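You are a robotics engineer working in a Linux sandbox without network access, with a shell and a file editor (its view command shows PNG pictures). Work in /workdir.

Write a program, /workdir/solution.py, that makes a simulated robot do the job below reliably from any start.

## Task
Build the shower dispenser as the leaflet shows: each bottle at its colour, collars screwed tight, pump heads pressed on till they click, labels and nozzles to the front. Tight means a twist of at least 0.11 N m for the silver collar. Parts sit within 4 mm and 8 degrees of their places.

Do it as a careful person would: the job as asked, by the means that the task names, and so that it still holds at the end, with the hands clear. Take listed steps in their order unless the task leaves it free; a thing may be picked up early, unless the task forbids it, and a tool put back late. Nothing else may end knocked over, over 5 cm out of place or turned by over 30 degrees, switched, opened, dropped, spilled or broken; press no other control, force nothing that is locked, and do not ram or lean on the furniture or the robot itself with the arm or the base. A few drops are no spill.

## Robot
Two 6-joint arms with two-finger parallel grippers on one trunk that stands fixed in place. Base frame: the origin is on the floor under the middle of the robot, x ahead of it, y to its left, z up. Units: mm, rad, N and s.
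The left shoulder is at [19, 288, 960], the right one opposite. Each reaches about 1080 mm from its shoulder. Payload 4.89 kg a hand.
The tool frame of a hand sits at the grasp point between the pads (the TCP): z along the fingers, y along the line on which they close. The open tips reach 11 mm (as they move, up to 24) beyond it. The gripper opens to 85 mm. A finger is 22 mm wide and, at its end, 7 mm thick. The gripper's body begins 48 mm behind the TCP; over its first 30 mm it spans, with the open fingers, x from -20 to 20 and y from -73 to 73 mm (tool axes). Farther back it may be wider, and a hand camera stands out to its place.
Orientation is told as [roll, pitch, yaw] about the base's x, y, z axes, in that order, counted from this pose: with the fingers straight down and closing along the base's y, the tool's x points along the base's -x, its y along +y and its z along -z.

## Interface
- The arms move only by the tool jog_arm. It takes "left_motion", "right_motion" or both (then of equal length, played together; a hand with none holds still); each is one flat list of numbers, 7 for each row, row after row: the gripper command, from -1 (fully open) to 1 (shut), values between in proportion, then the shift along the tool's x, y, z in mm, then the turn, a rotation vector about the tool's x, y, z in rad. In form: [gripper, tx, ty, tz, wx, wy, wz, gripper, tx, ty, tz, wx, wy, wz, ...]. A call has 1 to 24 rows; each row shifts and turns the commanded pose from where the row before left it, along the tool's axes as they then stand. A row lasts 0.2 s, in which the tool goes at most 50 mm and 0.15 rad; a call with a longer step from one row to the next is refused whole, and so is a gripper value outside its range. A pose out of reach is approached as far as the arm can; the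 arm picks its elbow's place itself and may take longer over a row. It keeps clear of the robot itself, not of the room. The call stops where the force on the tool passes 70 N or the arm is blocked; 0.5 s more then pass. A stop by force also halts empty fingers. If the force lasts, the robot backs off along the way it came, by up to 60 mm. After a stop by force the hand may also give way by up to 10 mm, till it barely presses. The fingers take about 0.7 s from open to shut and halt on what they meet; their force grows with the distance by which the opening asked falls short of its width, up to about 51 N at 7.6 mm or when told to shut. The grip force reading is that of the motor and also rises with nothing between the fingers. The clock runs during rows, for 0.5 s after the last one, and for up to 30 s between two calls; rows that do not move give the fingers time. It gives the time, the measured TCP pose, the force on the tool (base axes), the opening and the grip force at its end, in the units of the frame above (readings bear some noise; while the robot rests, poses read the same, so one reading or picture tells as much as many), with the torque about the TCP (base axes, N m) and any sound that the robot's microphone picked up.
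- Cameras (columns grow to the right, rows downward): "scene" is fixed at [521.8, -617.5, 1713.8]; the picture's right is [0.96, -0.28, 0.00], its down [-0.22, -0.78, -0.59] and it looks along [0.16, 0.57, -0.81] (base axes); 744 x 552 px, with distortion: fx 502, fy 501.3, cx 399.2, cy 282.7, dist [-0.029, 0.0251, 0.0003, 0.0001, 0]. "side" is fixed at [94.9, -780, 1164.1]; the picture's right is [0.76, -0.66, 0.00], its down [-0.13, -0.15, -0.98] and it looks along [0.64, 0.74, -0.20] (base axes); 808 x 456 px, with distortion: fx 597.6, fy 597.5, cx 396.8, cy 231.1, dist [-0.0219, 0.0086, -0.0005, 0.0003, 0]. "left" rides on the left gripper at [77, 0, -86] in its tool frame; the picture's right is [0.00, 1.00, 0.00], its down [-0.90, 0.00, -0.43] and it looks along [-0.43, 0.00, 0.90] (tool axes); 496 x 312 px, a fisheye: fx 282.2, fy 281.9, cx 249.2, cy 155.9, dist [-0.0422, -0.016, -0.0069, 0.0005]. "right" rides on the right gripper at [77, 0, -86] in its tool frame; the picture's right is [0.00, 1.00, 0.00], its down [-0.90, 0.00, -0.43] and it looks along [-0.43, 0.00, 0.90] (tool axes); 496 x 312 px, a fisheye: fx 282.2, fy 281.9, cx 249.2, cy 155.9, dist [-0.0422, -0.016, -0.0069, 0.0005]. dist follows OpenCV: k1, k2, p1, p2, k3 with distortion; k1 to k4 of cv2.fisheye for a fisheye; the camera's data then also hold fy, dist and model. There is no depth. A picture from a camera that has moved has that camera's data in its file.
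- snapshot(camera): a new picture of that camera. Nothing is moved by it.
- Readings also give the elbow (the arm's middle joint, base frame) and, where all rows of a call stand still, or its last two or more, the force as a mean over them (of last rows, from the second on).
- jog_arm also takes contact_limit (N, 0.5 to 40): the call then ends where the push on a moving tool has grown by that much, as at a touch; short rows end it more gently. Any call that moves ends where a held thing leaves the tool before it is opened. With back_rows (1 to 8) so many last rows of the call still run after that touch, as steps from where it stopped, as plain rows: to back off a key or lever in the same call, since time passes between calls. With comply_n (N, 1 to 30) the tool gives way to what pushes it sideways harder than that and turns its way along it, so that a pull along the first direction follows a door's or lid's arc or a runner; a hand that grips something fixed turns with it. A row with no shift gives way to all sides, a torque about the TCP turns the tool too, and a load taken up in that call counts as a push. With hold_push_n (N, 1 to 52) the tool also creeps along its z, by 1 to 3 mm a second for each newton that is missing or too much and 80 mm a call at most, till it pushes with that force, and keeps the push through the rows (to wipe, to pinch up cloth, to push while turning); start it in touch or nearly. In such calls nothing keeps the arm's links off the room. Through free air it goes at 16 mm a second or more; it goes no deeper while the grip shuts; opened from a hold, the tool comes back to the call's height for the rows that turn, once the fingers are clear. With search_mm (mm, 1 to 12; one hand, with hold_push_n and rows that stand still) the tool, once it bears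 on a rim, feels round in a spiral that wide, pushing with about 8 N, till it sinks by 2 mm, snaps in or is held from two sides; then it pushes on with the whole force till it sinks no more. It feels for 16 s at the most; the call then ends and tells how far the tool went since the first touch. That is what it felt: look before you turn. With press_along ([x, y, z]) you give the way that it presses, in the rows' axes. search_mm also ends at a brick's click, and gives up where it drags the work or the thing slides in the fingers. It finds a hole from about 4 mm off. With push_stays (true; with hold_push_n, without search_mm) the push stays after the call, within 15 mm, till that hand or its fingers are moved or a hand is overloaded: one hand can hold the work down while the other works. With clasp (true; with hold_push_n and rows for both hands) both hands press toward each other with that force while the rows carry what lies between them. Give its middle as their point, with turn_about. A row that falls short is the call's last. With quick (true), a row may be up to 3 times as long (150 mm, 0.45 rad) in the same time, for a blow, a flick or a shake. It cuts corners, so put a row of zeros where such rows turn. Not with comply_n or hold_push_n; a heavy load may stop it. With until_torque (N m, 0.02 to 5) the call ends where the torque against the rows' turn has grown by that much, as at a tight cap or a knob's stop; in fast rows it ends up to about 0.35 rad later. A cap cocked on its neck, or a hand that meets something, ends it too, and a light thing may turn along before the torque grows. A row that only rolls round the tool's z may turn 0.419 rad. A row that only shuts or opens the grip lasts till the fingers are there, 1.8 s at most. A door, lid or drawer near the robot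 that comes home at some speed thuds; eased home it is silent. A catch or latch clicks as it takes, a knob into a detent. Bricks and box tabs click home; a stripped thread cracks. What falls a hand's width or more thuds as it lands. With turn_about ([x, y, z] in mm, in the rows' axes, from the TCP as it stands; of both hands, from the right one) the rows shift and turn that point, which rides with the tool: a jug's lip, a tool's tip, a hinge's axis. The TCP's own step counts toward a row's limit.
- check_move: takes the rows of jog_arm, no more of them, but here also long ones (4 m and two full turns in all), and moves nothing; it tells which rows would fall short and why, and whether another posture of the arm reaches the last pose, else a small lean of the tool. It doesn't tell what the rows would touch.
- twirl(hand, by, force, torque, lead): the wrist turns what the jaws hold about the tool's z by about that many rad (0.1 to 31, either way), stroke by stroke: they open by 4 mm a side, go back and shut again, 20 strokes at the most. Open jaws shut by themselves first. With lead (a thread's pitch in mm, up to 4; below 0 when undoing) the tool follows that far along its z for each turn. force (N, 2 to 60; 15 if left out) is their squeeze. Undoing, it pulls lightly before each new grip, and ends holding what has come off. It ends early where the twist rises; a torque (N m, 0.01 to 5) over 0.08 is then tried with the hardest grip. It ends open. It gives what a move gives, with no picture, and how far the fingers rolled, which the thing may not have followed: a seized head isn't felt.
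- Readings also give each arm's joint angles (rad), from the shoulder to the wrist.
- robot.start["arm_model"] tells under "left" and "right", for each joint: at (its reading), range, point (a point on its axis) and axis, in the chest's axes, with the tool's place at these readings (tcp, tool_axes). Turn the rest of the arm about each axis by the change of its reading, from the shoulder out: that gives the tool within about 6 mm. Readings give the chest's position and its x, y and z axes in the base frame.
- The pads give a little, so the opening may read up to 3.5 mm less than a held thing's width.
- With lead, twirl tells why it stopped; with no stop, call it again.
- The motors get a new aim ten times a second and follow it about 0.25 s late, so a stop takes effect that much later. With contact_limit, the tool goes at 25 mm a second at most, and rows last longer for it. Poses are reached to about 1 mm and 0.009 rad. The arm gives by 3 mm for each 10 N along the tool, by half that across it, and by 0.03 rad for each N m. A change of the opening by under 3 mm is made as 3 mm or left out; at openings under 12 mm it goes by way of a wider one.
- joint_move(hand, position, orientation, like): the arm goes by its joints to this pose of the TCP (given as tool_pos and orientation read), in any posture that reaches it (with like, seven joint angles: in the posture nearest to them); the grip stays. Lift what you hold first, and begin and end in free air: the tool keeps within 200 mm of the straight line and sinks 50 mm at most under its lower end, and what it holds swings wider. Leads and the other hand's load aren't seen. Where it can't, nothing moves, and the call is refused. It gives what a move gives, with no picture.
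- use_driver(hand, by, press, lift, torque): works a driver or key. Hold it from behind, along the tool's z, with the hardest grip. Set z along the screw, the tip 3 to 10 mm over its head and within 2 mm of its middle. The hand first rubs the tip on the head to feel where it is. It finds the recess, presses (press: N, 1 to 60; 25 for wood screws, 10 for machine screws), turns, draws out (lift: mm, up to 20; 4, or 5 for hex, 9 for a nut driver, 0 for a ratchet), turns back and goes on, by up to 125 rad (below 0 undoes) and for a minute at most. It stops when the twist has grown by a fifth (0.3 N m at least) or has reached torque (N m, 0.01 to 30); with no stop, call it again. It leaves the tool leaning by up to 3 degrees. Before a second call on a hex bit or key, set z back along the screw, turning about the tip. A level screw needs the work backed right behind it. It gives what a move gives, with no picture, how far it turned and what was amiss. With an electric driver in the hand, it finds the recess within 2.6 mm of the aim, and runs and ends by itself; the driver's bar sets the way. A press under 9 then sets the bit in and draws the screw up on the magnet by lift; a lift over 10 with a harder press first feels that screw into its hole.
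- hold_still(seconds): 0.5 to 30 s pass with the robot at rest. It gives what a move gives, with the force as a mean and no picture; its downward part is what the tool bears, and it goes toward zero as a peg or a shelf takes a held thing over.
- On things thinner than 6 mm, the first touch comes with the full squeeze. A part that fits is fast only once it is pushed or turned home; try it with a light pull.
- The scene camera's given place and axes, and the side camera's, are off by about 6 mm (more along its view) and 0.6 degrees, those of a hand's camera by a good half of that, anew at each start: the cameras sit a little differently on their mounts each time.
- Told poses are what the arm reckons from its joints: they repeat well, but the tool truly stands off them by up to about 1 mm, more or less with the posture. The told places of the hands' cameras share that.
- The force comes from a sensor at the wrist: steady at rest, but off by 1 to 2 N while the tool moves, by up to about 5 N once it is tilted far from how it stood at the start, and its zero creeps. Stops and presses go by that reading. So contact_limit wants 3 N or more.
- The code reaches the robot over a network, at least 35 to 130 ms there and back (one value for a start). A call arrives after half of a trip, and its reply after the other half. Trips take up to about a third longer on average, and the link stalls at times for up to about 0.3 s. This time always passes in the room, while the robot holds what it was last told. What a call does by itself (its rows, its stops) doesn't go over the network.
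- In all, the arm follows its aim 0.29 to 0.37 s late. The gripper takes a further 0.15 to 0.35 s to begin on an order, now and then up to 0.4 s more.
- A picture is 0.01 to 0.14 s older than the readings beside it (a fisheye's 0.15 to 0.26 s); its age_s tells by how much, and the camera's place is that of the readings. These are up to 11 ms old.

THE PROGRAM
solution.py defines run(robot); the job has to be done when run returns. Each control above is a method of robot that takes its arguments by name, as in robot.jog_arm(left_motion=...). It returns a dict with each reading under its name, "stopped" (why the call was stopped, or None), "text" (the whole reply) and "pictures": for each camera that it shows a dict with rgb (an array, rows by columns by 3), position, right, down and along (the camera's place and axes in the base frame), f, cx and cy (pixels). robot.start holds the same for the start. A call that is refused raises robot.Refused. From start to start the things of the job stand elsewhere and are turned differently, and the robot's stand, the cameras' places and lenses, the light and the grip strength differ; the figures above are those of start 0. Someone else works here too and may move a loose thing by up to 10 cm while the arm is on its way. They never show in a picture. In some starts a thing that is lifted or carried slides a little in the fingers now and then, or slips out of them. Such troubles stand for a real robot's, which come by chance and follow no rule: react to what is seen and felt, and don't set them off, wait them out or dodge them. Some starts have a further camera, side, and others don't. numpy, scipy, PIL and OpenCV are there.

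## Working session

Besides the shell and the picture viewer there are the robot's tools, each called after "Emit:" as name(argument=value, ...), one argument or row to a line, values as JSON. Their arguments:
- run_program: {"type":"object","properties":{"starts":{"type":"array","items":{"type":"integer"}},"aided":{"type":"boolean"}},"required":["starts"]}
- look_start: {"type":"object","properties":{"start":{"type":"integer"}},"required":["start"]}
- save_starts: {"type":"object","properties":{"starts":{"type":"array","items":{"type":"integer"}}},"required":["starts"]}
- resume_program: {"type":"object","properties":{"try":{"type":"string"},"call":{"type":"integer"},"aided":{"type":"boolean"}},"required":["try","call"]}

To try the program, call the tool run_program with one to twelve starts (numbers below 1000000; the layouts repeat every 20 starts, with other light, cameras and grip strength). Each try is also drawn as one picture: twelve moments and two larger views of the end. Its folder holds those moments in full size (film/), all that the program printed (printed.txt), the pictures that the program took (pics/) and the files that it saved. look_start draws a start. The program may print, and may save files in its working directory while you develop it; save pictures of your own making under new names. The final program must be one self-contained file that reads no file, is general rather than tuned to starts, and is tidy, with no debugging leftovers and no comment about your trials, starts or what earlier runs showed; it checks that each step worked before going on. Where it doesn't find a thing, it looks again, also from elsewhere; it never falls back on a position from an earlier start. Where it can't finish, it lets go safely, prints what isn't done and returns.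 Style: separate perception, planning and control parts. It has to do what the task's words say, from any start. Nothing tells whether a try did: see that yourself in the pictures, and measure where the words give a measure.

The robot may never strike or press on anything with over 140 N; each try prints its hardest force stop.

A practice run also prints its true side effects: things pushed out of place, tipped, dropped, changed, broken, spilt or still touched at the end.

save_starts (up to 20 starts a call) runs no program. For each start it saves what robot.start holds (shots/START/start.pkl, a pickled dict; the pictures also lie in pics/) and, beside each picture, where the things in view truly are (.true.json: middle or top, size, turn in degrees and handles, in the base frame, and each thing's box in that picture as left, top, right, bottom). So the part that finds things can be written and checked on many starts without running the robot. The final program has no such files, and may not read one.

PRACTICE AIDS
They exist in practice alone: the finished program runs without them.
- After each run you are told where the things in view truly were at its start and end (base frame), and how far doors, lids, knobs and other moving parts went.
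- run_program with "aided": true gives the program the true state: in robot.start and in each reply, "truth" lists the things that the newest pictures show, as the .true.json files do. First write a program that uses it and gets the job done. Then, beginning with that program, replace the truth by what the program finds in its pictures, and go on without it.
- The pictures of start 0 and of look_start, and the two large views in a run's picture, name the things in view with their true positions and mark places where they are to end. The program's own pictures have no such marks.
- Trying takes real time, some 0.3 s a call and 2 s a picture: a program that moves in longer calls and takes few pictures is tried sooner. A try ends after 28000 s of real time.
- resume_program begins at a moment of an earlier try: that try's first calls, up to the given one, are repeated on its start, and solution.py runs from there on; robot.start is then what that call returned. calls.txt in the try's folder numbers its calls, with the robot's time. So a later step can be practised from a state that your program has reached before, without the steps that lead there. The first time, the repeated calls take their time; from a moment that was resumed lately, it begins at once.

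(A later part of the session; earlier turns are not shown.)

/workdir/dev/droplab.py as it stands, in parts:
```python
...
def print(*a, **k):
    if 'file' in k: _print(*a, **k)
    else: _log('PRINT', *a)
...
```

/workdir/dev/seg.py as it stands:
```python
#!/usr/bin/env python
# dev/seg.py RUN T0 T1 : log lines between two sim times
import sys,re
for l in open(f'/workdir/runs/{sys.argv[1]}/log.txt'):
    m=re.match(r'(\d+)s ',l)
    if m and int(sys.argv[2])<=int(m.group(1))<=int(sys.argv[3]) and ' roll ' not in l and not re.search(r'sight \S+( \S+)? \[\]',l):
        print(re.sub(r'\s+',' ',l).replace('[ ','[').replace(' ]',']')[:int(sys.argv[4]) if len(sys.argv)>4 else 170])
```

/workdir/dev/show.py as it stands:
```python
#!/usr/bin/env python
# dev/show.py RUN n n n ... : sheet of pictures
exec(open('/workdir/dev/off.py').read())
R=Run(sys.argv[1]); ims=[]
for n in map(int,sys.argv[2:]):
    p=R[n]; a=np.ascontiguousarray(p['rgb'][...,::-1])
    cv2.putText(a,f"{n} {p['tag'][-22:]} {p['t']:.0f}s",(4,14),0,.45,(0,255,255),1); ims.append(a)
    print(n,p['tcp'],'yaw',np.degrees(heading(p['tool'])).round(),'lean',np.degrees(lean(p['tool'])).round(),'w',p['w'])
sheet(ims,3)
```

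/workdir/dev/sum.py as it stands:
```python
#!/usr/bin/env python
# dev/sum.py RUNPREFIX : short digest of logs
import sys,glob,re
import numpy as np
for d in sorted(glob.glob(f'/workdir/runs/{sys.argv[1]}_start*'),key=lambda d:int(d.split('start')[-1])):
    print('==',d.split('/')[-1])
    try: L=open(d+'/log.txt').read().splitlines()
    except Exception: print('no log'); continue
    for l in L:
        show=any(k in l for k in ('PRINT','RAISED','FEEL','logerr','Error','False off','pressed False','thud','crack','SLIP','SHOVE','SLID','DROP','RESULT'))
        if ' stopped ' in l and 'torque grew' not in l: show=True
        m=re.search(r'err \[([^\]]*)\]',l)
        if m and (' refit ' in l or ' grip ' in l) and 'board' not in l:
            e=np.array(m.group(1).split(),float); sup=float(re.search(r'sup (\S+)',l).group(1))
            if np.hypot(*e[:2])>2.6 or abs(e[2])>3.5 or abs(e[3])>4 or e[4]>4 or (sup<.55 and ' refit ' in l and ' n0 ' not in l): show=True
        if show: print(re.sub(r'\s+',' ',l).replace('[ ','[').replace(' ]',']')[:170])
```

```bash
cd /workdir && python dev/sum.py 025 | cut -c1-200
```

```text
== 025_start117
135s DROP green bottle [659.5 131.3 894.1] rows 1
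136s SLIP green bottle at [659.4 131.2 894.6] from [730.5 290.7 845.5] caddy [658.6 71.5 837.5]
136s PRINT Starting anew: the green bottle slipped out of the fingers.
143s RESULT bottle@111+31 ok
274s DROP pump [661. 130.1 961.2] rows 3
275s SLIP pump at [661. 130.1 961.3] from [745.5 -115.4 848.] caddy [658.3 70.4 837.5]
275s PRINT Starting anew: the pump slipped out of the fingers.
279s RESULT pump@255+24 ok
626s heard thud, thud
626s DROP pump head [660.2 131.4 1002.7] rows 3
627s SLIP pump head at [660.3 131.4 1002.7] from [628.8 -105.5 845.5] caddy [658.8 70.7 837.5]
627s PRINT Starting anew: the pump head slipped out of the fingers.
630s #64 refit pump head top sup 0.32 n80 d [3. -2. 0.] -4.4 err [32.5 314.1 129.5 -95.3 0.]
633s #65 refit pump head top sup 0.25 n163 d [-0.7 0.1 0.] 1.1 err [28.5 317.8 129.5 -89.2 0.]
652s #69 refit caddy sup 0.39 n338 d [-3.1 -2.1 0.] 0.5 err [-62.4 0.5 -0.5 1. 0.]
652s #69 refit caddy sup 0.41 n310 d [0.2 0.1 0.] 0.8 err [-61.7 -51.7 -0.5 1.4 0.]
652s #69 refit pump head top sup 0.21 n363 d [2.4 -0.5 0.] -7.6 err [31.4 316. 129.5 -98.3 0.]
802s FEEL caught at [0.4 0.5 4.2] [0.8 0. 2.1]
815s RESULT head@606+208 ok
826s #95 refit pump head sup 0.12 n127 d [-0.4 0.4 0.] -0.7 err [-20.4 -22.1 -0.5 -6.2 0.]
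826s take RAISED Lost('the pump head is not where it was')
826s PRINT Starting anew: the pump head is not where it was.
900s #107 grip pump head w 22.4 sup 1 d [0. 0. 0.] [0. 0. 0.] after err [1. -0.2 2.1 -9.6 4.]
919s FEEL caught at [0.4 0.4 5.] [1.4 -0.2 1.]
934s #108 refit pump head top sup 0.62 n84 d [-1.4 -0.8 0.] -6.6 err [0. -0.5 -0.5 -15.3 0.]
934s PRINT Turning a nozzle to the front.
943s FEEL caught at [-0.5 -0. 13.4] [0.5 -0.6 1.9]
962s #109 refit pump head top sup 0.52 n83 d [0.5 0.9 0.] 6.8 err [-0.3 -1. -0.5 35.1 0.]
962s PRINT Turning a nozzle to the front.
1136s PRINT Sliding the caddy back to make room.
1176s #141 refit caddy sup 0.37 n325 d [-1.6 0.6 0.] -0.2 err [-59.3 -2.1 -0.5 0.9 0.]
1176s #141 refit caddy sup 0.26 n332 d [3.1 3. 0.] -0.0 err [7.6 -61.8 -0.5 88. 0.]
1290s RESULT head@988+302 FAIL no pump head was found
1290s PRINT The dispenser is built.
== 025_start121
79s #14 refit caddy sup 0.47 n165 d [-0.4 -0.2 0.] 0.8 err [-0.5 -2.4 -0.4 1.6 0.]
126s #20 refit green bottle sup 0.73 n212 d [0.2 -1.2 0.] -0.2 err [0.1 -2.6 -0.4 -0.3 0.]
179s #26 refit orange bottle top sup 0.51 n151 d [0.3 0.5 0.] 3.8 err [-0.9 -0.5 -0.4 3. 0.]
228s heard thud
228s DROP lock plate [667.6 316.4 966.8] rows 5
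229s SLIP lock plate at [667.6 316.2 966.9] from [701.3 424.2 852.6] caddy [673.4 100. 837.6]
229s PRINT Starting anew: the lock plate slipped out of the fingers.
269s #39 refit lock plate sup 0.99 n282 d [0.4 -0.1 0.] -0.0 err [-0.2 -0.2 5.7 0. 5.]
273s #40 refit lock plate sup 0.98 n207 d [-0. -0. 0.] 0.1 err [-0.2 -0.3 5.7 0.1 5.]
279s #41 refit green bottle top sup 0.00 n0 d [0. 0. 0.] 0.0 err [-2.6 -1. -0.4 -0.1 0.]
291s RESULT plate@214+78 ok
679s FEEL caught at [-0.3 -0. 4.6] [-0.1 1. 1.]
709s heard thud
709s DROP pump head [682.5 -134.4 985.5] rows 3
710s SLIP pump head at [682.5 -134.4 985.4] from [683.1 -134.4 845.6] caddy [674.3 99.8 837.6]
710s PRINT Starting anew: the pump head slipped out of the fingers.
797s RESULT head@692+105 ok
847s PRINT The dispenser is built.
== 025_start135
223s stopped stopped in row 4 (left hand): the held thing left the tool; the commanded pose is now the measured one
223s SLIP lock plate at [625.1 255.5 964.7] from [625.4 256.1 854.4] caddy [660.2 -14.5 838.3]
223s PRINT Starting anew: the lock plate slipped out of the fingers.
663s heard thud
663s DROP pump head [648.6 -129.5 991.2] rows 6
664s SLIP pump head at [648.6 -129.6 991.1] from [639. -195.8 846.3] caddy [662. -14.9 838.3]
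664s PRINT Starting anew: the pump head slipped out of the fingers.
708s #75 refit pump head sup 0.81 n130 d [-0.5 -0.1 0.] 1.7 err [0.3 -1.8 1.3 -178.4 180.]
712s #76 refit pump head sup 0.76 n109 d [0.1 0.5 0.] 0.8 err [0.2 -1.1 1.3 -177.6 180.]
714s PRINT Setting the pump head down to take it anew.
757s #80 refit pump head sup 0.89 n133 d [-0.8 1. 0.] -0.7 err [-0.1 -2.4 4.1 63.3 84.]
763s #81 refit pump head sup 0.62 n112 d [0. -0.6 0.] 1.9 err [0. -2.9 4.1 65.1 84.]
764s PRINT Setting the pump head down to take it anew.
800s #85 refit pump head sup 0.67 n111 d [0.1 -1.1 0.] 1.1 err [1.2 -0.8 4. 64.6 84.]
805s FEEL caught at [0.2 -10.2 15.5] [1.1 -0.9 -0.3]
806s take RAISED Lost('the pump head could not be taken')
806s PRINT Starting anew: the pump head could not be taken.
860s #95 refit pump head sup 0.89 n98 d [-0.1 -1.5 0.] 0.6 err [1. -1. 4.1 64.1 84.]
864s FEEL caught at [-0.1 -10. 15.5] [1.2 -0.4 0.9]
866s take RAISED Lost('the pump head could not be taken')
866s PRINT Starting anew: the pump head could not be taken.
917s #105 refit pump head sup 0.93 n109 d [0.3 -0.8 0.] -0.1 err [1.2 -0.5 3.9 63.6 84.]
922s FEEL caught at [0.7 -19.7 14.] [0.7 0.1 -1.]
924s take RAISED Lost('the pump head could not be taken')
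924s PRINT Starting anew: the pump head could not be taken.
979s #115 refit pump head sup 0.79 n148 d [-0.2 0.3 0.] 0.6 err [0.8 0.8 4. 63.9 84.]
984s #116 refit pump head sup 0.86 n102 d [-0.3 0. 0.] 1.0 err [0.8 0.8 4. 65. 84.]
985s PRINT Setting the pump head down to take it anew.
1032s #120 refit pump head sup 0.91 n112 d [-0.9 0.9 0.] -0.4 err [-1.3 4.1 3.6 94.1 91.]
1039s #121 refit pump head sup 0.72 n112 d [-0.2 -0.1 0.] 2.1 err [-1.6 3.8 3.6 95.2 91.]
1041s PRINT Setting the pump head down to take it anew.
1121s RESULT head@649+472 ok
1160s FEEL caught at [-0.3 0.8 4.6] [0.4 -0.4 0.9]
1195s heard thud, thud, thud
1195s DROP pump head [662.6 -75.4 1012.] rows 3
1196s SLIP pump head at [662.6 -75.4 1012.] from [628.6 -355.8 846.3] caddy [661.4 -14.9 838.3]
1196s PRINT Starting anew: the pump head slipped out of the fingers.
1200s #136 refit pump head top sup 0.20 n78 d [3.7 -1.8 0.] -1.0 err [4.2 -61.8 8.3 -2.1 0.]
1203s #137 refit pump head top sup 0.28 n147 d [4.3 -1.3 0.] -0.1 err [4.6 -61.2 8.3 -1.2 0.]
1221s #141 refit caddy sup 0.36 n307 d [0.6 2.6 0.] 0.5 err [-58.8 6.2 0.3 -0. 0.]
1221s #141 refit caddy sup 0.28 n292 d [-1.4 1.7 0.] -1.1 err [-60.9 -54.2 0.3 -1.6 0.]
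1221s #141 refit pump head top sup 0.20 n337 d [0.8 -1.7 0.] 0.9 err [0.7 -61.6 8.3 -0.1 0.]
1455s PRINT Sliding the caddy back to make room.
1497s #190 refit caddy sup 0.31 n341 d [-1.7 0.7 0.] 0.1 err [-58.6 -3.6 0.3 0.2 0.]
1497s #190 refit caddy sup 0.29 n267 d [-0.5 0.9 0.] -0.3 err [61.7 -68.2 0.3 82.1 0.]
1644s RESULT head@1173+471 FAIL no pump head was found
1644s PRINT The dispenser is built.
== 025_start141
198s heard thud
198s DROP purple bottle [675.6 98.1 972.5] rows 19
200s SLIP purple bottle at [675.6 98.1 972.5] from [789.5 507.1 846.1] caddy [673.9 98.3 838.1]
200s PRINT Starting anew: the purple bottle slipped out of the fingers.
205s RESULT bottle@178+27 ok
224s stopped stopped in row 4 (left hand): the held thing left the tool; the commanded pose is now the measured one
224s SLIP lock plate at [674.5 97.7 974.2] from [701.3 425. 854.8] caddy [674.2 98. 838.1]
224s PRINT Starting anew: the lock plate slipped out of the fingers.
228s heard thud
228s #34 refit lock plate top sup 0.50 n198 d [0.2 -1.3 -1.8] 0.7 err [431.8 207.5 931.3 -34. 24.]
230s #35 refit lock plate top sup 0.50 n363 d [1.5 -0.7 -4.8] 0.1 err [432.9 207.8 928.3 -34.7 24.]
246s #39 refit caddy sup 0.62 n310 d [0.3 2.1 0.] 0.7 err [-0.1 -60.3 0.1 0.2 0.]
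246s #39 refit caddy sup 0.37 n239 d [0.4 -2.2 0.] 2.9 err [-33.7 -118.9 0.1 -1.2 0.]
246s #39 refit lock plate top sup 0.50 n819 d [0.9 -0.5 -3.] 0.3 err [432.7 207.5 930.1 -34.7 24.]
454s PRINT Sliding the caddy back to make room.
489s #91 refit caddy sup 0.45 n337 d [0.1 -0. 0.] 0.5 err [-59.1 -2.7 0.1 -0. 0.]
489s #91 refit caddy sup 0.57 n396 d [-0.5 2.4 0.] 0.5 err [-0.1 -59.9 0.1 -0. 0.]
579s RESULT plate@205+374 FAIL no lock plate was found
595s PRINT Sliding the caddy into reach.
632s #119 refit caddy sup 0.58 n322 d [0.1 0.1 0.] -0.5 err [2.6 -60.1 0.1 0.6 0.]
632s #119 refit caddy sup 0.70 n312 d [0.2 1.1 0.] -0.8 err [-2.5 60. 0.1 0.3 0.]
680s DROP pump [674.6 99.4 961.] rows 11
682s heard thud
682s SLIP pump at [674.8 99.3 961.] from [797.6 -157. 848.6] caddy [675.2 99.2 838.1]
682s PRINT Starting anew: the pump slipped out of the fingers.
684s #126 refit pump top sup 0.45 n75 d [0.2 -0.3 0.] 0.0 err [1.5 -60.1 -0.4 0. 0.]
686s #127 refit pump top sup 0.49 n149 d [0.1 -0.6 0.] 0.0 err [1.4 -60.2 -0.4 0. 0.]
702s #131 refit caddy sup 0.68 n337 d [-0.1 1.1 0.] -0.9 err [-3.2 60.4 0.1 0.2 0.]
702s #131 refit caddy sup 0.38 n287 d [1.2 -1.4 0.] 4.0 err [-35.6 -97.6 0.1 -2. 0.]
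702s #131 refit pump top sup 0.52 n295 d [0.4 -0.5 0.] 0.0 err [1.7 -60.1 -0.4 0. 0.]
805s RESULT pump@665+140 ok
880s PRINT Sliding the caddy back to make room.
920s #175 refit caddy sup 0.40 n359 d [-0.3 -0.6 0.] -0.1 err [-59.4 -3.3 0.1 -0.6 0.]
920s #175 refit caddy sup 0.64 n405 d [-1.1 0.2 0.] 0.0 err [-0.6 -59.4 0.1 -0.4 0.]
998s RESULT pump@805+193 FAIL no pump was found
998s PRINT Sliding the caddy into reach.
1038s #197 refit caddy sup 0.31 n261 d [0.9 0.8 0.] 0.1 err [-32.7 -93.8 0.1 -0.9 0.]
1038s #197 refit caddy sup 0.59 n329 d [0.7 2.3 0.] 0.8 err [3.3 60.5 0.1 -0.2 0.]
1148s heard thud
1148s DROP collar [689.7 96.1 1004.3] rows 13
1149s SLIP collar at [689.7 96. 1004.3] from [741.6 -150.2 846.1] caddy [675.3 97.1 838.1]
1149s PRINT Starting anew: the collar slipped out of the fingers.
1151s #203 refit collar top sup 0.41 n73 d [2.3 -0.2 0.] 0.0 err [-2. -59.5 7.9 -0. 0.]
1154s #204 refit collar top sup 0.43 n140 d [1.8 1.3 0.] 0.0 err [-2.4 -58.3 7.9 0. 0.]
1169s #208 refit caddy sup 0.37 n277 d [1.2 0.7 0.] 0.5 err [-35.4 -58.7 0.1 3. 0.]
1169s #208 refit caddy sup 0.66 n406 d [-2.1 0.9 0.] 1.0 err [2.7 60.6 0.1 -0.1 0.]
1169s #208 refit collar top sup 0.39 n306 d [1.2 -0.6 0.] 0.0 err [-3.3 -60. 7.9 -0. 0.]
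1210s #215 refit collar sup 0.71 n93 d [0.4 -0.7 0.] -0.9 err [-0.1 0. -0.2 0. 180.]
1214s #216 refit collar sup 0.78 n93 d [-1.5 0.2 0.] 0.9 err [-1.6 0.3 -0.2 0. 180.]
1224s #217 grip collar w 31.9 sup 1 d [0. 0. 0.] [0. 0. 0.] after err [-0.4 0.1 -0.4 0. 180.]
1229s FEEL caught at [-0.1 0.2 6.8] [0.3 0.5 0.9]
1233s FEEL caught at [-0.2 0.3 6.8] [0.3 -0.1 0.5]
1237s FEEL caught at [0.4 -0.2 6.9] [0.9 0.2 0.4]
1240s FEEL caught at [-0.3 -0.4 6.8] [0.3 0. -0.2]
1244s FEEL caught at [0.4 0.3 6.8] [0. 0.1 -0.6]
1248s FEEL caught at [-0.6 0.3 7.1] [0.4 0. -0.2]
1251s FEEL caught at [0. -0.1 6.9] [0.4 0.2 0.2]
1251s lowered collar False off [-3. 0.1 6.9] F [0.4 0.2 0.2]
1251s PRINT The collar did not go home.
1262s #220 refit caddy sup 0.67 n398 d [-1.6 1. 0.] 0.9 err [2.7 61. 0.1 -0.1 0.]
1262s #220 refit caddy sup 0.64 n375 d [-0.1 2.7 0.] 1.2 err [-3.6 -59.1 0.1 0.2 0.]
1265s #221 grip collar w 31.9 sup 1 d [0. 0. 0.] [0. 0. 0.] after err [-0.6 0.5 -0.7 0. 180.]
1270s FEEL caught at [-0. 0.7 6.9] [0.6 -0.3 0.4]
1274s FEEL caught at [-0.1 0.4 6.8] [0.7 0.2 -0.4]
1278s FEEL caught at [0.3 -0.6 6.7] [1.1 -0.2 0.7]
1281s FEEL caught at [-0.2 -0. 6.7] [1. 0.5 -0.2]
1285s FEEL caught at [-0. 0.2 6.7] [0.5 -0.3 0.4]
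1289s FEEL caught at [-0.5 0.4 6.8] [1. -0.2 -0.4]
1292s FEEL caught at [0.2 0. 7.2] [1.7 -0.3 1.2]
1292s lowered collar False off [-2.9 0.2 7.2] F [1.7 -0.3 1.2]
1292s PRINT The collar did not go home.
1303s #224 refit caddy sup 0.67 n388 d [-1.4 0.7 0.] 0.9 err [2.7 60.6 0.1 -0.2 0.]
1303s #224 refit caddy sup 0.65 n368 d [0.1 2.4 0.] 1.2 err [-3.7 -59.5 0.1 0.2 0.]
1307s #225 grip collar w 31.9 sup 1 d [0. 0. 0.] [0. 0. 0.] after err [-0.9 1. 0. 0. 180.]
1312s FEEL caught at [0.3 -0.5 6.6] [0.9 -0.2 0.4]
1315s FEEL caught at [0.2 0.2 6.8] [0.8 0.4 -0.2]
1319s FEEL caught at [0.2 -0.2 6.8] [1.2 -0.2 -0.2]
1323s FEEL caught at [-0.3 -0.4 6.9] [1.1 0.2 0.]
1326s FEEL caught at [-0.5 0.8 7.] [1.7 0. -0.2]
1330s FEEL caught at [0.1 -0.2 7.] [0.8 0.1 0.3]
1334s FEEL caught at [1.1 -0.3 7.1] [1.3 0.4 0.1]
1334s lowered collar False off [-1.9 0. 7.1] F [1.3 0.4 0.1]
1334s PRINT The collar did not go home.
1344s #228 refit caddy sup 0.65 n392 d [-1.6 0.5 0.] 0.9 err [2.7 60.5 0.1 -0.1 0.]
1344s #228 refit caddy sup 0.64 n373 d [-0.1 2.4 0.] 1.2 err [-3.6 -59.4 0.1 0.1 0.]
1344s PRINT Starting anew: the collar would not go home.
1354s FEEL caught at [0.3 -0.2 43.8] [1.4 0.2 -0.3]
1387s #232 refit collar sup 0.86 n93 d [-0.7 -0.5 0.] 3.8 err [-0.9 0.4 -0.2 -0. 180.]
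1391s #233 refit collar sup 0.79 n93 d [-0.3 -0.1 0.] 3.8 err [-1.2 0.3 -0.2 0. 180.]
1393s PRINT Setting the collar down to take it anew.
1432s #237 refit collar sup 0.81 n116 d [1.8 0.4 0.] -5.9 err [1.6 1.4 0.1 0. 180.]
1438s #238 refit collar sup 0.63 n116 d [-9. 0.9 0.] -4.9 err [-7.4 2.3 0.1 -0. 180.]
1441s #239 refit collar sup 0.70 n116 d [1.3 3.9 0.] 3.4 err [-5.2 -3.6 0.1 -0. 180.]
1443s PRINT Setting the collar down to take it anew.
1454s FEEL caught at [1. -0. 11.7] [1.8 -0.9 0.]
1523s PRINT Setting the collar down to take it anew.
1529s FEEL caught at [-0.2 -0.2 30.5] [1.5 0.5 -0.4]
1594s #260 refit collar sup 0.59 n102 d [-1. -1.7 0.] 0.9 err [-21.4 29.8 -11.2 0. 90.]
1598s FEEL caught at [-8.3 -0.6 11.7] [-0.3 1.6 0.7]
1599s take RAISED Lost('the collar could not be taken')
1599s PRINT Starting anew: the collar could not be taken.
1622s #264 refit collar sup 0.51 n75 d [3.9 -1.8 0.] -29.6 err [7. 30.6 -11.2 -0. 90.]
1626s FEEL caught at [-12. 4.7 18.8] [0.1 1.3 0.4]
1628s take RAISED Lost('the collar could not be taken')
1628s PRINT Starting anew: the collar could not be taken.
1740s #289 refit collar sup 0.10 n93 d [2.1 0.4 0.] -0.4 err [39.3 -133.9 -7.2 -0. 90.]
1740s take RAISED Lost('the collar is not where it was')
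1740s PRINT Starting anew: the collar is not where it was.
1928s PRINT Sliding the caddy back to make room.
1968s #335 refit caddy sup 0.43 n357 d [0.3 -2.8 0.] 1.2 err [-60. 3.3 0.1 0.2 0.]
1968s #335 refit caddy sup 0.55 n329 d [0.5 2.3 0.] 0.8 err [2.4 60.2 0.1 -0.3 0.]
2049s RESULT collar@1128+920 FAIL no collar was found
2049s PRINT Sliding the caddy into reach.
2089s #357 refit caddy sup 0.64 n365 d [-0.6 1.9 0.] 0.7 err [-4.9 60.2 0.1 -0.2 0.]
2089s #357 refit caddy sup 0.64 n430 d [-2.5 1.3 0.] -2.5 err [3.6 -59.5 0.1 0.2 0.]
2100s #358 refit pump head sup 0.54 n123 d [-3.7 -4.3 0.] 1.3 err [-2.7 -1.4 12.1 18.4 27.]
2104s #359 refit pump head sup 0.72 n117 d [0.8 2.1 0.] -3.4 err [-1.9 0.6 12.1 2.3 27.]
2106s #360 refit pump head sup 0.71 n106 d [0.5 0.2 0.] -1.1 err [-1.4 0.8 12.1 1.1 27.]
2112s #361 grip pump head w 22.4 sup 1 d [0. 0. 0.] [0. 0. -3.9] after err [0.2 0.6 11.8 -0.2 26.]
2125s heard thud
2126s heard thud
2137s #362 refit pump head top sup 0.22 n84 d [1.1 -3.9 0.] -10.6 err [-36.8 290.2 122.1 -95. 0.]
2140s #363 refit pump head top sup 0.19 n174 d [-2.3 -0.9 0.] 0.1 err [-40.2 293.3 122.1 -83.7 0.]
2158s #367 refit caddy sup 0.66 n390 d [-1.2 0.4 0.] 0.7 err [-5.4 60.5 0.1 -0.2 0.]
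2158s #367 refit caddy sup 0.69 n370 d [-0.8 -0.3 0.] 0.9 err [2.8 -59.4 0.1 -0. 0.]
< truncated lines 229-334 >
...y sup 0.47 n512 d [1.8 0.8 0.] 0.3 err [-1.5 1.7 -0.2 -0.2 0.]
466s #84 refit caddy sup 0.30 n486 d [-1.1 -0.4 0.] -2.2 err [3.3 -118.7 -0.2 4.5 0.]
466s #84 refit caddy sup 0.27 n533 d [0.5 3. 0.] -1.4 err [-59.8 3.9 -0.2 -1.8 0.]
476s #87 refit caddy sup 0.30 n333 d [0.4 0.6 0.] 1.5 err [-23.9 247. -0.2 1. 0.]
476s #87 refit caddy sup 0.35 n441 d [0. -0.5 0.] 0.7 err [-60.6 -5.4 -0.2 0.2 0.]
476s #87 refit caddy sup 0.38 n273 d [2.3 -1.6 0.] -0.3 err [-24.6 304.3 -0.2 -0.7 0.]
487s #90 refit caddy sup 0.43 n502 d [0. -3.3 0.] 0.6 err [-1. -6.9 -0.2 0.2 0.]
487s #90 refit caddy sup 0.24 n515 d [-0.2 -1.5 0.] 0.4 err [11.7 -121.6 -0.2 10.7 0.]
487s #90 refit caddy sup 0.36 n411 d [0. 0.9 0.] 0.7 err [-60.6 23.2 -0.2 0.2 0.]
592s RESULT bottle@178+414 FAIL no purple bottle was found
852s heard thud
852s DROP pump head [582.6 -44.6 987.] rows 4
853s SLIP pump head at [582.5 -44.5 987.] from [579.8 -65. 845.8] caddy [611.9 115.6 837.8]
853s PRINT Starting anew: the pump head slipped out of the fingers.
894s #137 refit pump head sup 0.86 n132 d [0. 0.8 0.] -0.6 err [-0.3 -0.8 2.6 63.6 84.]
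898s FEEL caught at [-4.4 1.6 12.1] [-1.2 -0.3 -0.5]
899s take RAISED Lost('the pump head could not be taken')
899s PRINT Starting anew: the pump head could not be taken.
943s #144 refit pump head sup 0.78 n146 d [-0.4 -0.1 0.] -0.8 err [-0.8 -1.3 2.5 63.5 84.]
948s #145 refit pump head sup 0.73 n108 d [-0.7 0.1 0.] -0.4 err [-1.4 -1.3 2.5 63.1 84.]
950s PRINT Setting the pump head down to take it anew.
988s #149 refit pump head sup 0.70 n113 d [-0.1 -0.5 0.] 0.6 err [-2. -0.3 2.8 64. 84.]
994s #150 refit pump head sup 0.77 n132 d [0. -0. 0.] -0.2 err [-2. -0.3 2.8 63.8 84.]
996s PRINT Setting the pump head down to take it anew.
1047s #156 refit caddy sup 0.50 n161 d [-0.1 0.4 0.] -0.1 err [-0.2 -0. -0.2 -0.2 0.]
1056s #159 refit caddy sup 0.35 n501 d [0.4 0.7 0.] 0.4 err [-59.8 20.5 -0.2 -0. 0.]
1056s #159 refit caddy sup 0.39 n426 d [0.5 2.3 0.] 1.2 err [-0.1 -60.7 -0.2 -89.8 0.]
1066s #162 refit caddy sup 0.29 n287 d [1. 0.4 0.] -1.2 err [0.6 -60.1 -0.2 -80.5 0.]
1066s #162 refit caddy sup 0.32 n409 d [1.1 0.5 0.] -2.6 err [-58.9 2.1 -0.2 -3. 0.]
1077s #165 refit caddy sup 0.33 n385 d [-0.7 -1. 0.] -0.3 err [-24.6 246.1 -0.2 -0.7 0.]
1077s #165 refit caddy sup 0.35 n448 d [0.2 -0.6 0.] 0.6 err [-60. 3. -0.2 0.1 0.]
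1077s #165 refit caddy sup 0.42 n257 d [0.2 -1.2 0.] -0.3 err [-23.8 302.8 -0.2 -0.7 0.]
1087s #168 refit caddy sup 0.32 n406 d [0.9 0.5 0.] 0.3 err [-59.3 23.5 -0.2 -0.2 0.]
1087s #168 refit caddy sup 0.20 n177 d [4.9 -0.6 0.] -4.7 err [146.7 -208.1 -0.2 85.3 0.]
1092s #169 refit caddy sup 0.48 n156 d [0.2 0.6 0.] -0.1 err [0.2 0.3 -0.2 -0.3 0.]
1101s #172 refit caddy sup 0.34 n499 d [0.4 0.8 0.] 0.3 err [-59.6 20.8 -0.2 -0.2 0.]
1101s #172 refit caddy sup 0.40 n417 d [0.6 2.4 0.] 1.7 err [0.1 -60.5 -0.2 -89.2 0.]
1112s #175 refit caddy sup 0.30 n267 d [2.9 0.7 0.] -1.1 err [2.7 -59.6 -0.2 -80.3 0.]
1112s #175 refit caddy sup 0.26 n397 d [0.9 2.3 0.] -0.7 err [-141.7 -133.1 -0.2 -1.1 0.]
1122s #178 refit caddy sup 0.33 n388 d [-1.2 -1.4 0.] -0.4 err [-25. 245.9 -0.2 -0.9 0.]
1122s #178 refit caddy sup 0.35 n446 d [0.1 -0.7 0.] 0.3 err [-59.9 3. -0.2 -0.2 0.]
1122s #178 refit caddy sup 0.42 n262 d [0.1 -1.1 0.] -0.6 err [-23.7 303.1 -0.2 -1. 0.]
1133s #181 refit caddy sup 0.45 n476 d [0.1 -3. 0.] 0.4 err [-0.4 -8.3 -0.2 -0.1 0.]
1133s #181 refit caddy sup 0.32 n437 d [0.4 -0.7 0.] 0.3 err [-59.6 22.5 -0.2 -0.2 0.]
1133s #181 refit caddy sup 0.23 n206 d [4.2 1.2 0.] -5.8 err [143.6 -206.1 -0.2 84.2 0.]
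1138s #182 refit caddy sup 0.51 n170 d [-0.2 0.4 0.] 0.2 err [0.1 0.1 -0.2 -0.1 0.]
1158s FEEL caught at [0. 0.4 4.5] [-1.1 0.1 1.2]
1172s RESULT head@838+335 ok
1195s heard thud
1195s DROP pump head [612.1 56.6 1003.9] rows 1
1197s SLIP pump head at [612.1 56.6 1003.8] from [579.8 -145.3 845.8] caddy [612. 116.1 837.8]
1197s PRINT Starting anew: the pump head slipped out of the fingers.
1200s #187 refit caddy sup 0.42 n148 d [0.7 -0.6 0.] -0.1 err [0.6 -0.6 -0.2 -0.3 0.]
1213s #190 refit caddy sup 0.36 n491 d [0.4 0.9 0.] 0.3 err [-59.7 -4.7 -0.2 -0.2 0.]
1213s #190 refit caddy sup 0.29 n466 d [2.3 -1.4 0.] -0.3 err [-60.4 75.8 -0.2 2.8 0.]
1224s #193 refit caddy sup 0.52 n588 d [-0. 2.7 0.] 0.3 err [-0.3 -0.4 -0.2 -0.2 0.]
1224s #193 refit caddy sup 0.29 n364 d [-1.6 -1.4 0.] 2.6 err [-141.7 -133.9 -0.2 -1.5 0.]
1224s #193 refit caddy sup 0.34 n491 d [0. 2.3 0.] -1.3 err [-0.2 -60.3 -0.2 -87.7 0.]
1234s #196 refit caddy sup 0.34 n339 d [-0.4 0.8 0.] -0.4 err [-24.2 245.8 -0.2 -0.8 0.]
1234s #196 refit caddy sup 0.39 n435 d [0.2 1. 0.] 0.4 err [-59.9 2.5 -0.2 -0. 0.]
1234s #196 refit caddy sup 0.41 n248 d [0.5 -1.6 0.] -0.4 err [-23.3 303. -0.2 -0.9 0.]
1245s #199 refit caddy sup 0.32 n417 d [0.6 -2. 0.] 0.3 err [-59.5 21.5 -0.2 -0.2 0.]
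1245s #199 refit caddy sup 0.43 n479 d [0.2 -3.6 0.] 0.5 err [-0.4 -8.6 -0.2 -0. 0.]
1245s #199 refit caddy sup 0.23 n500 d [0.5 -1.3 0.] 1.9 err [13. -125.4 -0.2 12.1 0.]
1245s #199 refit pump head top sup 0.20 n373 d [0.6 0. 0.] -3.0 err [-1.5 -120. 7.8 -3.2 0.]
1248s #200 refit caddy sup 0.39 n130 d [0.6 0.5 0.] -0.1 err [0.3 0.4 -0.2 -0.3 0.]
1258s #203 refit caddy sup 0.35 n496 d [0.9 1.1 0.] 0.3 err [-59.5 -4.6 -0.2 -0.1 0.]
1258s #203 refit caddy sup 0.27 n384 d [-1.2 2.8 0.] -1.0 err [-126.4 -80.6 -0.2 -1.5 0.]
1268s #206 refit caddy sup 0.51 n587 d [0.2 2.8 0.] 0.3 err [-0.3 -0.4 -0.2 -0.2 0.]
1268s #206 refit caddy sup 0.29 n386 d [-1.6 1. 0.] 3.5 err [-142. -131.6 -0.2 -0.6 0.]
1268s #206 refit caddy sup 0.33 n468 d [0.4 2.2 0.] -1.3 err [-0.1 -60.5 -0.2 -87.7 0.]
1279s #209 refit caddy sup 0.40 n455 d [1. 1.6 0.] 0.3 err [-59.4 3. -0.2 -0.2 0.]
1279s #209 refit caddy sup 0.33 n360 d [-0.6 -1.3 0.] -0.4 err [-24.7 246.1 -0.2 -0.9 0.]
1279s #209 refit caddy sup 0.41 n250 d [0.6 -1.9 0.] -0.5 err [-23.6 302.5 -0.2 -1. 0.]
1290s #212 refit caddy sup 0.33 n414 d [1.2 -2. 0.] 0.3 err [-59.2 21.4 -0.2 -0.2 0.]
1290s #212 refit caddy sup 0.24 n492 d [1.2 -1.1 0.] 2.0 err [13.3 -125.3 -0.2 12.2 0.]
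1290s #212 refit pump head top sup 0.20 n405 d [-0.2 1. 0.] 5.4 err [-1.7 -119. 7.8 5.3 0.]
1295s #213 refit caddy sup 0.42 n144 d [0.3 -1.6 0.] 0.1 err [0.4 -1.7 -0.2 -0.1 0.]
1307s #216 refit caddy sup 0.36 n492 d [0.3 1. 0.] 0.4 err [-59.6 -4.7 -0.2 -0.1 0.]
1307s #216 refit caddy sup 0.27 n446 d [1.4 -0.8 0.] -0.2 err [-61.2 78.9 -0.2 6.5 0.]
1317s #219 refit caddy sup 0.52 n588 d [-0. 2.8 0.] 0.3 err [-0.1 -0.4 -0.2 -0.2 0.]
1317s #219 refit caddy sup 0.34 n457 d [0.6 2.3 0.] -1.1 err [0.5 -60.4 -0.2 -87.6 0.]
1317s #219 refit caddy sup 0.45 n346 d [0.5 0.4 0.] -1.7 err [60. -64.9 -0.2 87.4 0.]
1328s #222 refit caddy sup 0.38 n430 d [0.5 1. 0.] 0.3 err [-59.5 2.4 -0.2 -0.1 0.]
1328s #222 refit caddy sup 0.32 n331 d [1.5 -1.1 0.] -0.3 err [-24.8 246.3 -0.2 -0.8 0.]
1328s #222 refit caddy sup 0.40 n226 d [2.3 -0.3 0.] -0.6 err [-24. 304.2 -0.2 -1. 0.]
1339s #225 refit caddy sup 0.32 n405 d [0.3 -1.7 0.] 0.4 err [-59.6 21.7 -0.2 -0.1 0.]
1339s #225 refit caddy sup 0.24 n508 d [0.8 -3. 0.] 2.2 err [13.3 -124.6 -0.2 12.4 0.]
1339s #225 refit pump head top sup 0.19 n399 d [-0.7 -0.1 0.] -3.0 err [-2.5 -120.2 7.8 -3.2 0.]
1380s #232 refit pump head sup 0.04 n111 d [0. -2. 0.] -2.3 err [-0.1 -2.5 1.8 61.2 84.]
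1380s take RAISED Lost('the pump head is not where it was')
1380s PRINT Starting anew: the pump head is not where it was.
1420s #239 refit pump head sup 0.62 n134 d [-1. 0.7 0.] -0.1 err [-1.1 0.8 2.1 63.6 84.]
1424s FEEL caught at [-0.7 0.1 16.2] [-2.8 0. 0.7]
1426s take RAISED Lost('the pump head could not be taken')
1426s PRINT Starting anew: the pump head could not be taken.
1464s #246 refit pump head sup 0.09 n111 d [-2.8 -1.5 0.] -1.6 err [-2.7 -1.6 1.3 62. 84.]
1464s take RAISED Lost('the pump head is not where it was')
1464s PRINT Starting anew: the pump head is not where it was.
1510s #253 refit pump head sup 0.06 n112 d [1. -1. 0.] 4.5 err [0.9 -0.2 2.1 68.3 84.]
1510s take RAISED Lost('the pump head is not where it was')
1510s PRINT Starting anew: the pump head is not where it was.
1555s #260 refit pump head sup 0.08 n111 d [1.9 2. 0.] 11.5 err [1.7 3.6 1.7 75.4 84.]
1555s take RAISED Lost('the pump head is not where it was')
1555s PRINT Starting anew: the pump head is not where it was.
1600s #267 refit pump head sup 0.06 n112 d [-1.3 -0.9 0.] 2.8 err [-1.4 -0.2 2.6 67.3 84.]
1600s take RAISED Lost('the pump head is not where it was')
1600s PRINT Starting anew: the pump head is not where it was.
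1646s #274 refit pump head sup 0.06 n113 d [1. -0.5 0.] -1.2 err [1. -0.5 1.2 62.6 84.]
1646s take RAISED Lost('the pump head is not where it was')
1646s PRINT Starting anew: the pump head is not where it was.
1690s #281 refit pump head sup 0.06 n112 d [-1.7 -3.2 0.] 4.0 err [-1.7 -2.5 1.3 67.4 84.]
1690s take RAISED Lost('the pump head is not where it was')
1690s PRINT Starting anew: the pump head is not where it was.
1735s #288 refit pump head sup 0.05 n111 d [2.1 -0.3 0.] 11.9 err [1.9 1.4 1.4 75.7 84.]
1735s take RAISED Lost('the pump head is not where it was')
1735s PRINT Starting anew: the pump head is not where it was.
1780s #295 refit pump head sup 0.07 n114 d [-0.7 -2.3 0.] 0.0 err [-0.7 -2.3 2.1 63.7 84.]
1780s take RAISED Lost('the pump head is not where it was')
1780s PRINT Starting anew: the pump head is not where it was.
1825s #302 refit pump head sup 0.04 n111 d [-2. -0.8 0.] -2.8 err [-1.8 -1.3 1. 61. 84.]
1825s take RAISED Lost('the pump head is not where it was')
1825s PRINT Starting anew: the pump head is not where it was.
1856s RESULT head@1172+684 FAIL a pump head could not be built in
1856s PRINT The dispenser is built.
== 025_start168
175s #26 refit orange bottle sup 0.74 n195 d [0.6 -0.9 0.] 0.4 err [1.9 -2.6 -0.6 0.8 0.]
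239s #33 refit lock plate sup 0.86 n294 d [0.8 -2. 0.] -0.0 err [1.8 -2.6 -1.4 -0.2 0.]
243s #34 refit lock plate sup 0.82 n201 d [0.3 -0.3 0.] -0.1 err [2.1 -2.9 -1.4 -0.4 0.]
249s #35 refit green bottle top sup 0.97 n33 d [0.2 -1. 0.] 0.0 err [2.5 -2.3 -0.6 0.5 0.]
249s #35 refit purple bottle top sup 0.99 n33 d [0.2 -1.5 0.] 0.0 err [2.3 -2.5 -0.6 0.2 0.]
253s FEEL caught at [0.7 -0. 19.7] [0.2 0. -0.6]
298s heard thud
298s DROP pump [628.2 97.4 962.4] rows 3
299s SLIP pump at [628.2 97.4 961.5] from [705. -160.9 847.9] caddy [628.8 36.6 837.4]
299s PRINT Starting anew: the pump slipped out of the fingers.
302s RESULT pump@279+24 ok
639s heard thud
639s DROP pump head [597.5 -114.4 988.] rows 5
641s SLIP pump head at [597.3 -114.3 987.9] from [588.5 -156.6 845.4] caddy [629. 36.3 837.4]
641s PRINT Starting anew: the pump head slipped out of the fingers.
716s FEEL caught at [0.3 -0. 4.8] [-0.1 0.3 1.4]
729s RESULT head@625+104 ok
799s heard thud
799s DROP pump head [608.4 -243.4 992.5] rows 6
800s SLIP pump head at [608.4 -243.5 992.5] from [597.3 -316.9 845.4] caddy [629.5 36.7 837.4]
800s PRINT Starting anew: the pump head slipped out of the fingers.
845s #86 refit pump head sup 0.94 n125 d [0.1 0.1 0.] -0.2 err [-0.1 -0.2 0.2 179.8 180.]
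850s #87 refit pump head sup 0.71 n142 d [-0.5 0.5 0.] -0.4 err [-0.6 0.3 0.2 179.4 180.]
852s PRINT Setting the pump head down to take it anew.
896s #91 refit pump head sup 0.88 n113 d [-0.5 0.1 0.] -0.7 err [-3.2 -0.4 2.1 -118. 96.]
901s #92 refit pump head sup 0.81 n156 d [-0. 0.9 0.] -0.1 err [-3.2 0.5 2.1 -118.1 96.]
904s PRINT Setting the pump head down to take it anew.
980s FEEL caught at [0.2 0.5 4.9] [-0.5 -0.1 1.6]
993s RESULT head@781+212 ok
993s PRINT The dispenser is built.
== 025_start171
164s #25 grip orange bottle w 44.8 sup 1 d [0. 0. 0.] [0. 0. 0.] after err [-0.4 0.1 4. -0.1 0.]
234s FEEL caught at [0.1 0.6 4.2] [0.2 0.1 1.5]
641s FEEL caught at [0.2 0.2 5.1] [-0.2 -1.4 1.8]
666s #63 refit pump head sup 0.11 n126 d [-0.2 -0.9 0.] 0.0 err [-54.2 2.1 0.6 -20.7 0.]
666s take RAISED Lost('the pump head is not where it was')
666s PRINT Starting anew: the pump head is not where it was.
780s heard thud
780s stopped stopped in row 13 (right hand): the held thing left the tool; the commanded pose is now the measured one
780s SLIP pump head at [599.3 -75.2 995.5] from [573. -226.1 846.6] caddy [608. 124. 838.6]
780s PRINT Starting anew: the pump head slipped out of the fingers.
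823s #85 refit pump head sup 0.90 n130 d [0.1 0.5 0.] 0.1 err [-2. 0.7 1.6 179.2 180.]
828s #86 refit pump head sup 0.88 n160 d [0. -0.3 0.] 0.1 err [-1.9 0.4 1.6 179.3 180.]
830s PRINT Setting the pump head down to take it anew.
870s #90 refit pump head sup 0.89 n129 d [-0.1 -0.4 0.] 1.3 err [-0.4 4.7 4. -116. 96.]
874s #91 refit pump head sup 0.85 n97 d [-0.1 0.1 0.] -0.5 err [-0.5 4.7 4. -116.5 96.]
876s PRINT Setting the pump head down to take it anew.
920s #95 refit pump head sup 0.94 n110 d [-0. 0.3 0.] 0.1 err [-3.5 0.8 4.1 -64.2 84.]
926s #96 refit pump head sup 0.79 n112 d [-0.4 0.1 0.] 0.1 err [-3.9 0.9 4.1 -64.1 84.]
928s PRINT Setting the pump head down to take it anew.
982s #102 grip pump head w 21.9 sup 1 d [0. 0. 0.] [0. 0. 0.] after err [-29.6 6.1 14.7 14.7 98.]
986s FEEL caught at [0.5 0.2 11.2] [0.2 -0.2 2.1]
990s FEEL caught at [0.2 -0. 8.2] [-0.3 -0.6 1.5]
993s FEEL caught at [-0.2 0.3 11.3] [-0.1 0.4 2.8]
997s FEEL caught at [-0.1 0.1 11.2] [0. 0.2 2.4]
1000s FEEL caught at [0.1 -0.4 11.2] [0.6 0.3 2.5]
1005s lowered pump head False off [3.2 -0.8 -8.5] F [0.3 -0.9 1.1]
1005s PRINT The pump head did not go home.
1016s #105 refit caddy sup 0.49 n304 d [0. -2. 0.] -0.0 err [-60.4 8.4 0.6 -0.5 0.]
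1016s #105 refit caddy sup 0.45 n274 d [-0.6 -0.3 0.] 0.0 err [-61. -46.9 0.6 -0.4 0.]
1019s #106 grip pump head w 21.9 sup 1 d [0. 0. 0.] [0. 0. 0.] after err [-29.5 6.5 13.7 14.6 98.]
1023s FEEL caught at [-0.5 0.9 11.3] [-0.1 0.2 2.8]
1027s FEEL caught at [0.2 -0.3 8.2] [0.4 0.1 2.6]
1030s FEEL caught at [0.7 -0. 8.7] [0.4 0.3 2.3]
1034s FEEL caught at [-0. 0.2 11.2] [0.1 -0.2 2.5]
1037s FEEL caught at [-0.5 0.3 11.1] [-0.3 0. 1.9]
1042s lowered pump head False off [3.1 -0.8 -7.7] F [0.5 -0.1 0.9]
1042s PRINT The pump head did not go home.
1052s #109 refit caddy sup 0.48 n304 d [-0.1 -1.8 0.] 0.0 err [-60.4 8.6 0.6 -0.5 0.]
1052s #109 refit caddy sup 0.45 n308 d [-0.5 3.5 0.] -0.4 err [-60.7 -43.1 0.6 -0.9 0.]
1056s #110 grip pump head w 21.6 sup 1 d [0. 0. 0.] [0. 0. 0.] after err [-30. 6.8 13.4 14.8 100.]
1060s FEEL caught at [0. -0.4 11.1] [0.7 -0.1 1.9]
1063s FEEL caught at [0.4 -0.5 8.2] [-0.6 -0.6 2.7]
1067s FEEL caught at [0.6 0.2 8.8] [-0.3 0.3 1.9]
1070s FEEL caught at [-0.8 0.2 11.1] [0. -0.2 1.4]
1074s FEEL caught at [0.1 -0.4 8.2] [0. -0.2 2.8]
1079s lowered pump head False off [2.3 -1.2 -7.5] F [0. -0.4 1.5]
1079s PRINT The pump head did not go home.
1089s #113 refit caddy sup 0.49 n307 d [-0.2 -2.1 0.] 0.1 err [-60.5 8.5 0.6 -0.4 0.]
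1089s #113 refit caddy sup 0.47 n311 d [-0.5 3.7 0.] -0.4 err [-60.8 -42.7 0.6 -0.9 0.]
1089s PRINT Starting anew: the pump head would not go home.
1099s FEEL caught at [0. -0.2 27.8] [0.3 0.4 2.5]
1175s PRINT The dispenser is built.
```

```bash
cd /workdir
cp -r src dev/src_ctx8; for d in runs/0{09,11,14,17,20,25}_start*; do python - "$d" <<'E'
import sys,re
L=open(sys.argv[1]+'/log.txt').read().splitlines()
took=None
for i,l in enumerate(L):
    if ' took ' in l: took=l
    if ('SLIP' in l or 'slipped out' in l and not any('SLIP' in x for x in L[i-3:i]) and 'RAISED' not in l) and not any('DROP' in x for x in L[i-4:i]):
        print(sys.argv[1][5:], re.sub(r'\s+',' ',l)[:120], '| took', took.split()[0], '|', [re.sub(r'\s+',' ',x)[:50] for x in L[i-3:i] if 'stopped' in x or 'heard' in x])
E
done 2>/dev/null
```

```text
011_start34 231s PRINT Starting anew: the lock plate slipped out of the fingers. | took 226s | ['231s stopped stopped in row 5 (left hand): the hel']
017_start72 695s SLIP pump head at [ 599.6 -101.6 995.7] from [ 585.4 -192.8 846.5] caddy [612. 74. 838.5] | took 692s | ['695s heard thud', '695s stopped stopped in row 10 (right hand): the h']
025_start135 223s SLIP lock plate at [625.1 255.5 964.7] from [625.4 256.1 854.4] caddy [660.2 -14.5 838.3] | took 222s | ['223s stopped stopped in row 4 (left hand): the hel']
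025_start141 224s SLIP lock plate at [674.5 97.7 974.2] from [701.3 425. 854.8] caddy [674.2 98. 838.1] | took 218s | ['224s stopped stopped in row 4 (left hand): the hel']
025_start171 780s SLIP pump head at [599.3 -75.2 995.5] from [ 573. -226.1 846.6] caddy [608. 124. 838.6] | took 777s | ['780s heard thud', '780s stopped stopped in row 13 (right hand): the h']
```

```bash
cd /workdir && python dev/seg.py 025_start141 205 232 150; grep -n "" runs/025_start141/calls.txt | awk -F: '$1>0' | grep -E "t ?=? ?22[0-9]\b|22[0-9]\.[0-9]" | cut -c1-220 | head -12; python dev/show.py 025_start141 32 33 34 35 36 37
```

```text
205s #30 refit caddy sup 0.94 n94 d [0.4 0.2 0.] -0.0 err [-0.2 0.4 0.1 0.2 0.] 
205s #30 refit purple bottle top sup 0.94 n155 d [0.2 -0.1 0.] -1.0 err [0.1 0.3 0.1 0.2 0.] 
205s #30 seated purple bottle err [0.1 0.3 0.1 0.2 0.] 
205s RESULT bottle@178+27 ok 
212s #31 refit lock plate sup 0.98 n296 d [0.2 -0.7 0.] 0.0 err [0.4 -0.7 -0.2 0.3 0.] 
216s #32 refit lock plate sup 0.94 n223 d [0.2 0. 0.] -0.0 err [0.7 -0.7 -0.2 0.3 0.] 
218s took lock plate w 40.1 yaw -89 lean 0 cost 1 at [701.6 424.1 875.4] 
222s #33 refit caddy sup 0.94 n64 d [0.3 -0.4 0.] -0.2 err [0.2 -0. 0.1 -0. 0.] 
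222s #33 refit green bottle top sup 1.00 n33 d [0.2 -0.1 0.] 0.0 err [0.8 -0.2 0.1 -0.9 0.] 
222s #33 refit purple bottle top sup 0.96 n33 d [0. -0.4 0.] 0.0 err [0.4 -0.5 0.1 -0. 0.] 
222s #33 refit orange bottle top sup 0.00 n0 d [0. 0. 0.] 0.0 err [0.7 0.1 0.1 0.3 0.] 
222s #33 grip lock plate w 40.1 sup 1 d [0. 0. 0.] [0. 0. 0.] after err [-0.1 -0.3 3.2 0.1 0.] 
224s stopped stopped in row 4 (left hand): the held thing left the tool; the commanded pose is now the measured one 
224s SLIP lock plate at [674.5 97.7 974.2] from [701.3 425. 854.8] caddy [674.2 98. 838.1] 
224s PRINT Starting anew: the lock plate slipped out of the fingers. 
228s heard thud 
228s #34 refit caddy sup 0.93 n117 d [-0.5 0.8 0.] 0.3 err [-0.3 0.8 0.1 0.3 0.] 
228s #34 refit lock plate top sup 0.50 n198 d [0.2 -1.3 -1.8] 0.7 err [431.8 207.5 931.3 -34. 24.] 
228s #34 seated lock plate NOT 
230s #35 refit caddy sup 0.96 n108 d [-0.2 -0.3 0.] -0.1 err [-0.6 0.5 0.1 0.2 0.] 
230s #35 refit lock plate top sup 0.50 n363 d [1.5 -0.7 -4.8] 0.1 err [432.9 207.8 928.3 -34.7 24.] 
230s #35 seated lock plate NOT 
100:100 222.2 s jog_arm
101:101 222.3 s snapshot
102:102 223.6 s jog_arm
103:103 227.8 s jog_arm
104:104 227.9 s snapshot
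571:571 1222.1 s jog_arm
572:572 1224.4 s jog_arm
573:573 1224.5 s snapshot
574:574 1226.1 s jog_arm
575:575 1229.4 s jog_arm
1036:1036 2220.1 s jog_arm
1037:1037 2220.2 s snapshot
32 [701.6 424.1 875.5] yaw -89.0 lean 0.0 w 58.7
33 [602.9  97.4 994.8] yaw -90.0 lean 0.0 w 40.1
34 [ 673.9   98.3 1038.1] yaw -0.0 lean 0.0 w 0.0
35 [ 673.9   98.4 1038.2] yaw 46.0 lean 0.0 w 0.0
36 [ 673.7   98.5 1037.7] yaw -46.0 lean 0.0 w 0.0
37 [ 636.8   98.4 1068.7] yaw 0.0 lean 0.0 w 85.1
```

View /workdir/v/m.png

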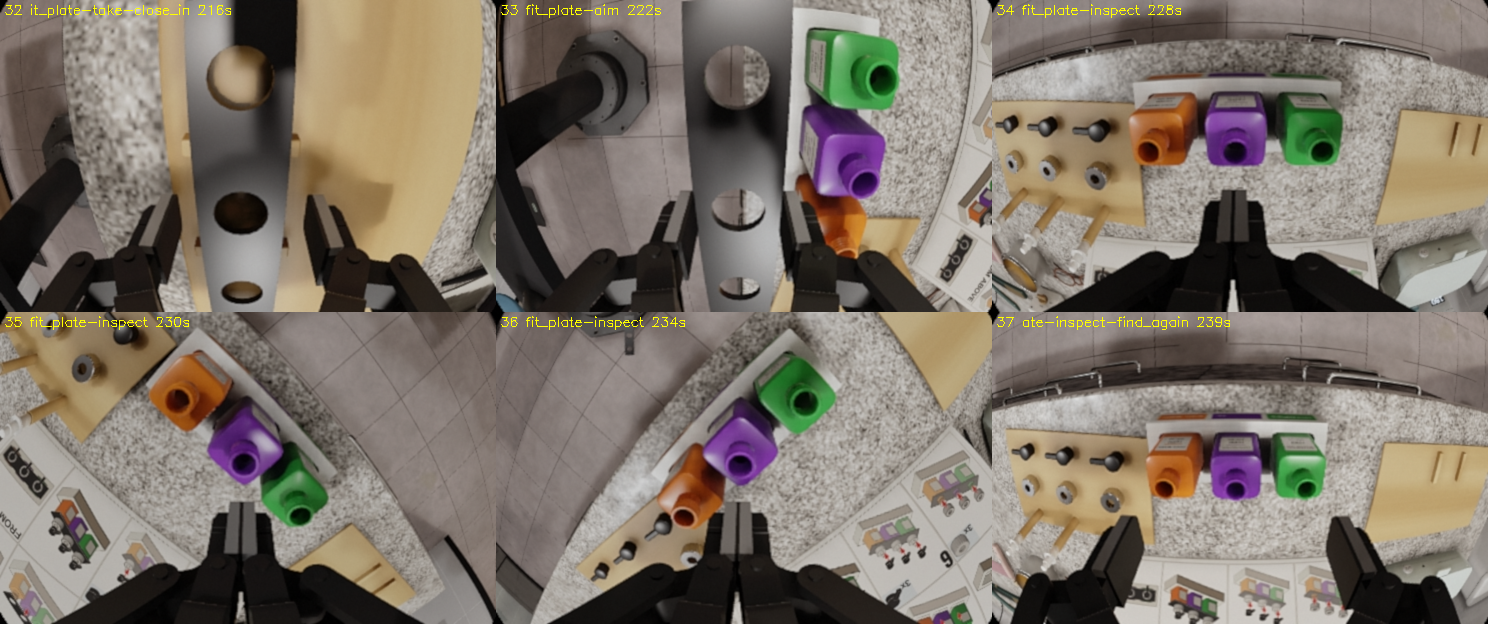

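```bash
cd /workdir && grep -l "left the tool\|slipped out" runs/0*/log.txt | wc -l; for d in runs/014_start*; do grep -h -B3 "slipped out" $d/log.txt $d/printed.txt 2>/dev/null | grep -v RAISED | grep "slipped\|stopped\|heard" | sed "s#^#${d:5} #" | cut -c1-150; done; ls runs/025_start141/film | head -20
```

```text
20
014_start59 Looking again: the caddy slipped out of the fingers.
014_start62 Starting anew: the pump head slipped out of the fingers.
014_start64 Looking again: the caddy slipped out of the fingers.
014_start65 Starting anew: the purple bottle slipped out of the fingers.
014_start65 Starting anew: the pump head slipped out of the fingers.
014_start67 Looking again: the caddy slipped out of the fingers.
00_0s.png
01_63s.png
02_119s.png
03_198s.png
04_318s.png
05_500s.png
06_816s.png
07_1011s.png
08_1250s.png
09_1545s.png
10_1908s.png
11_2335s.png
```

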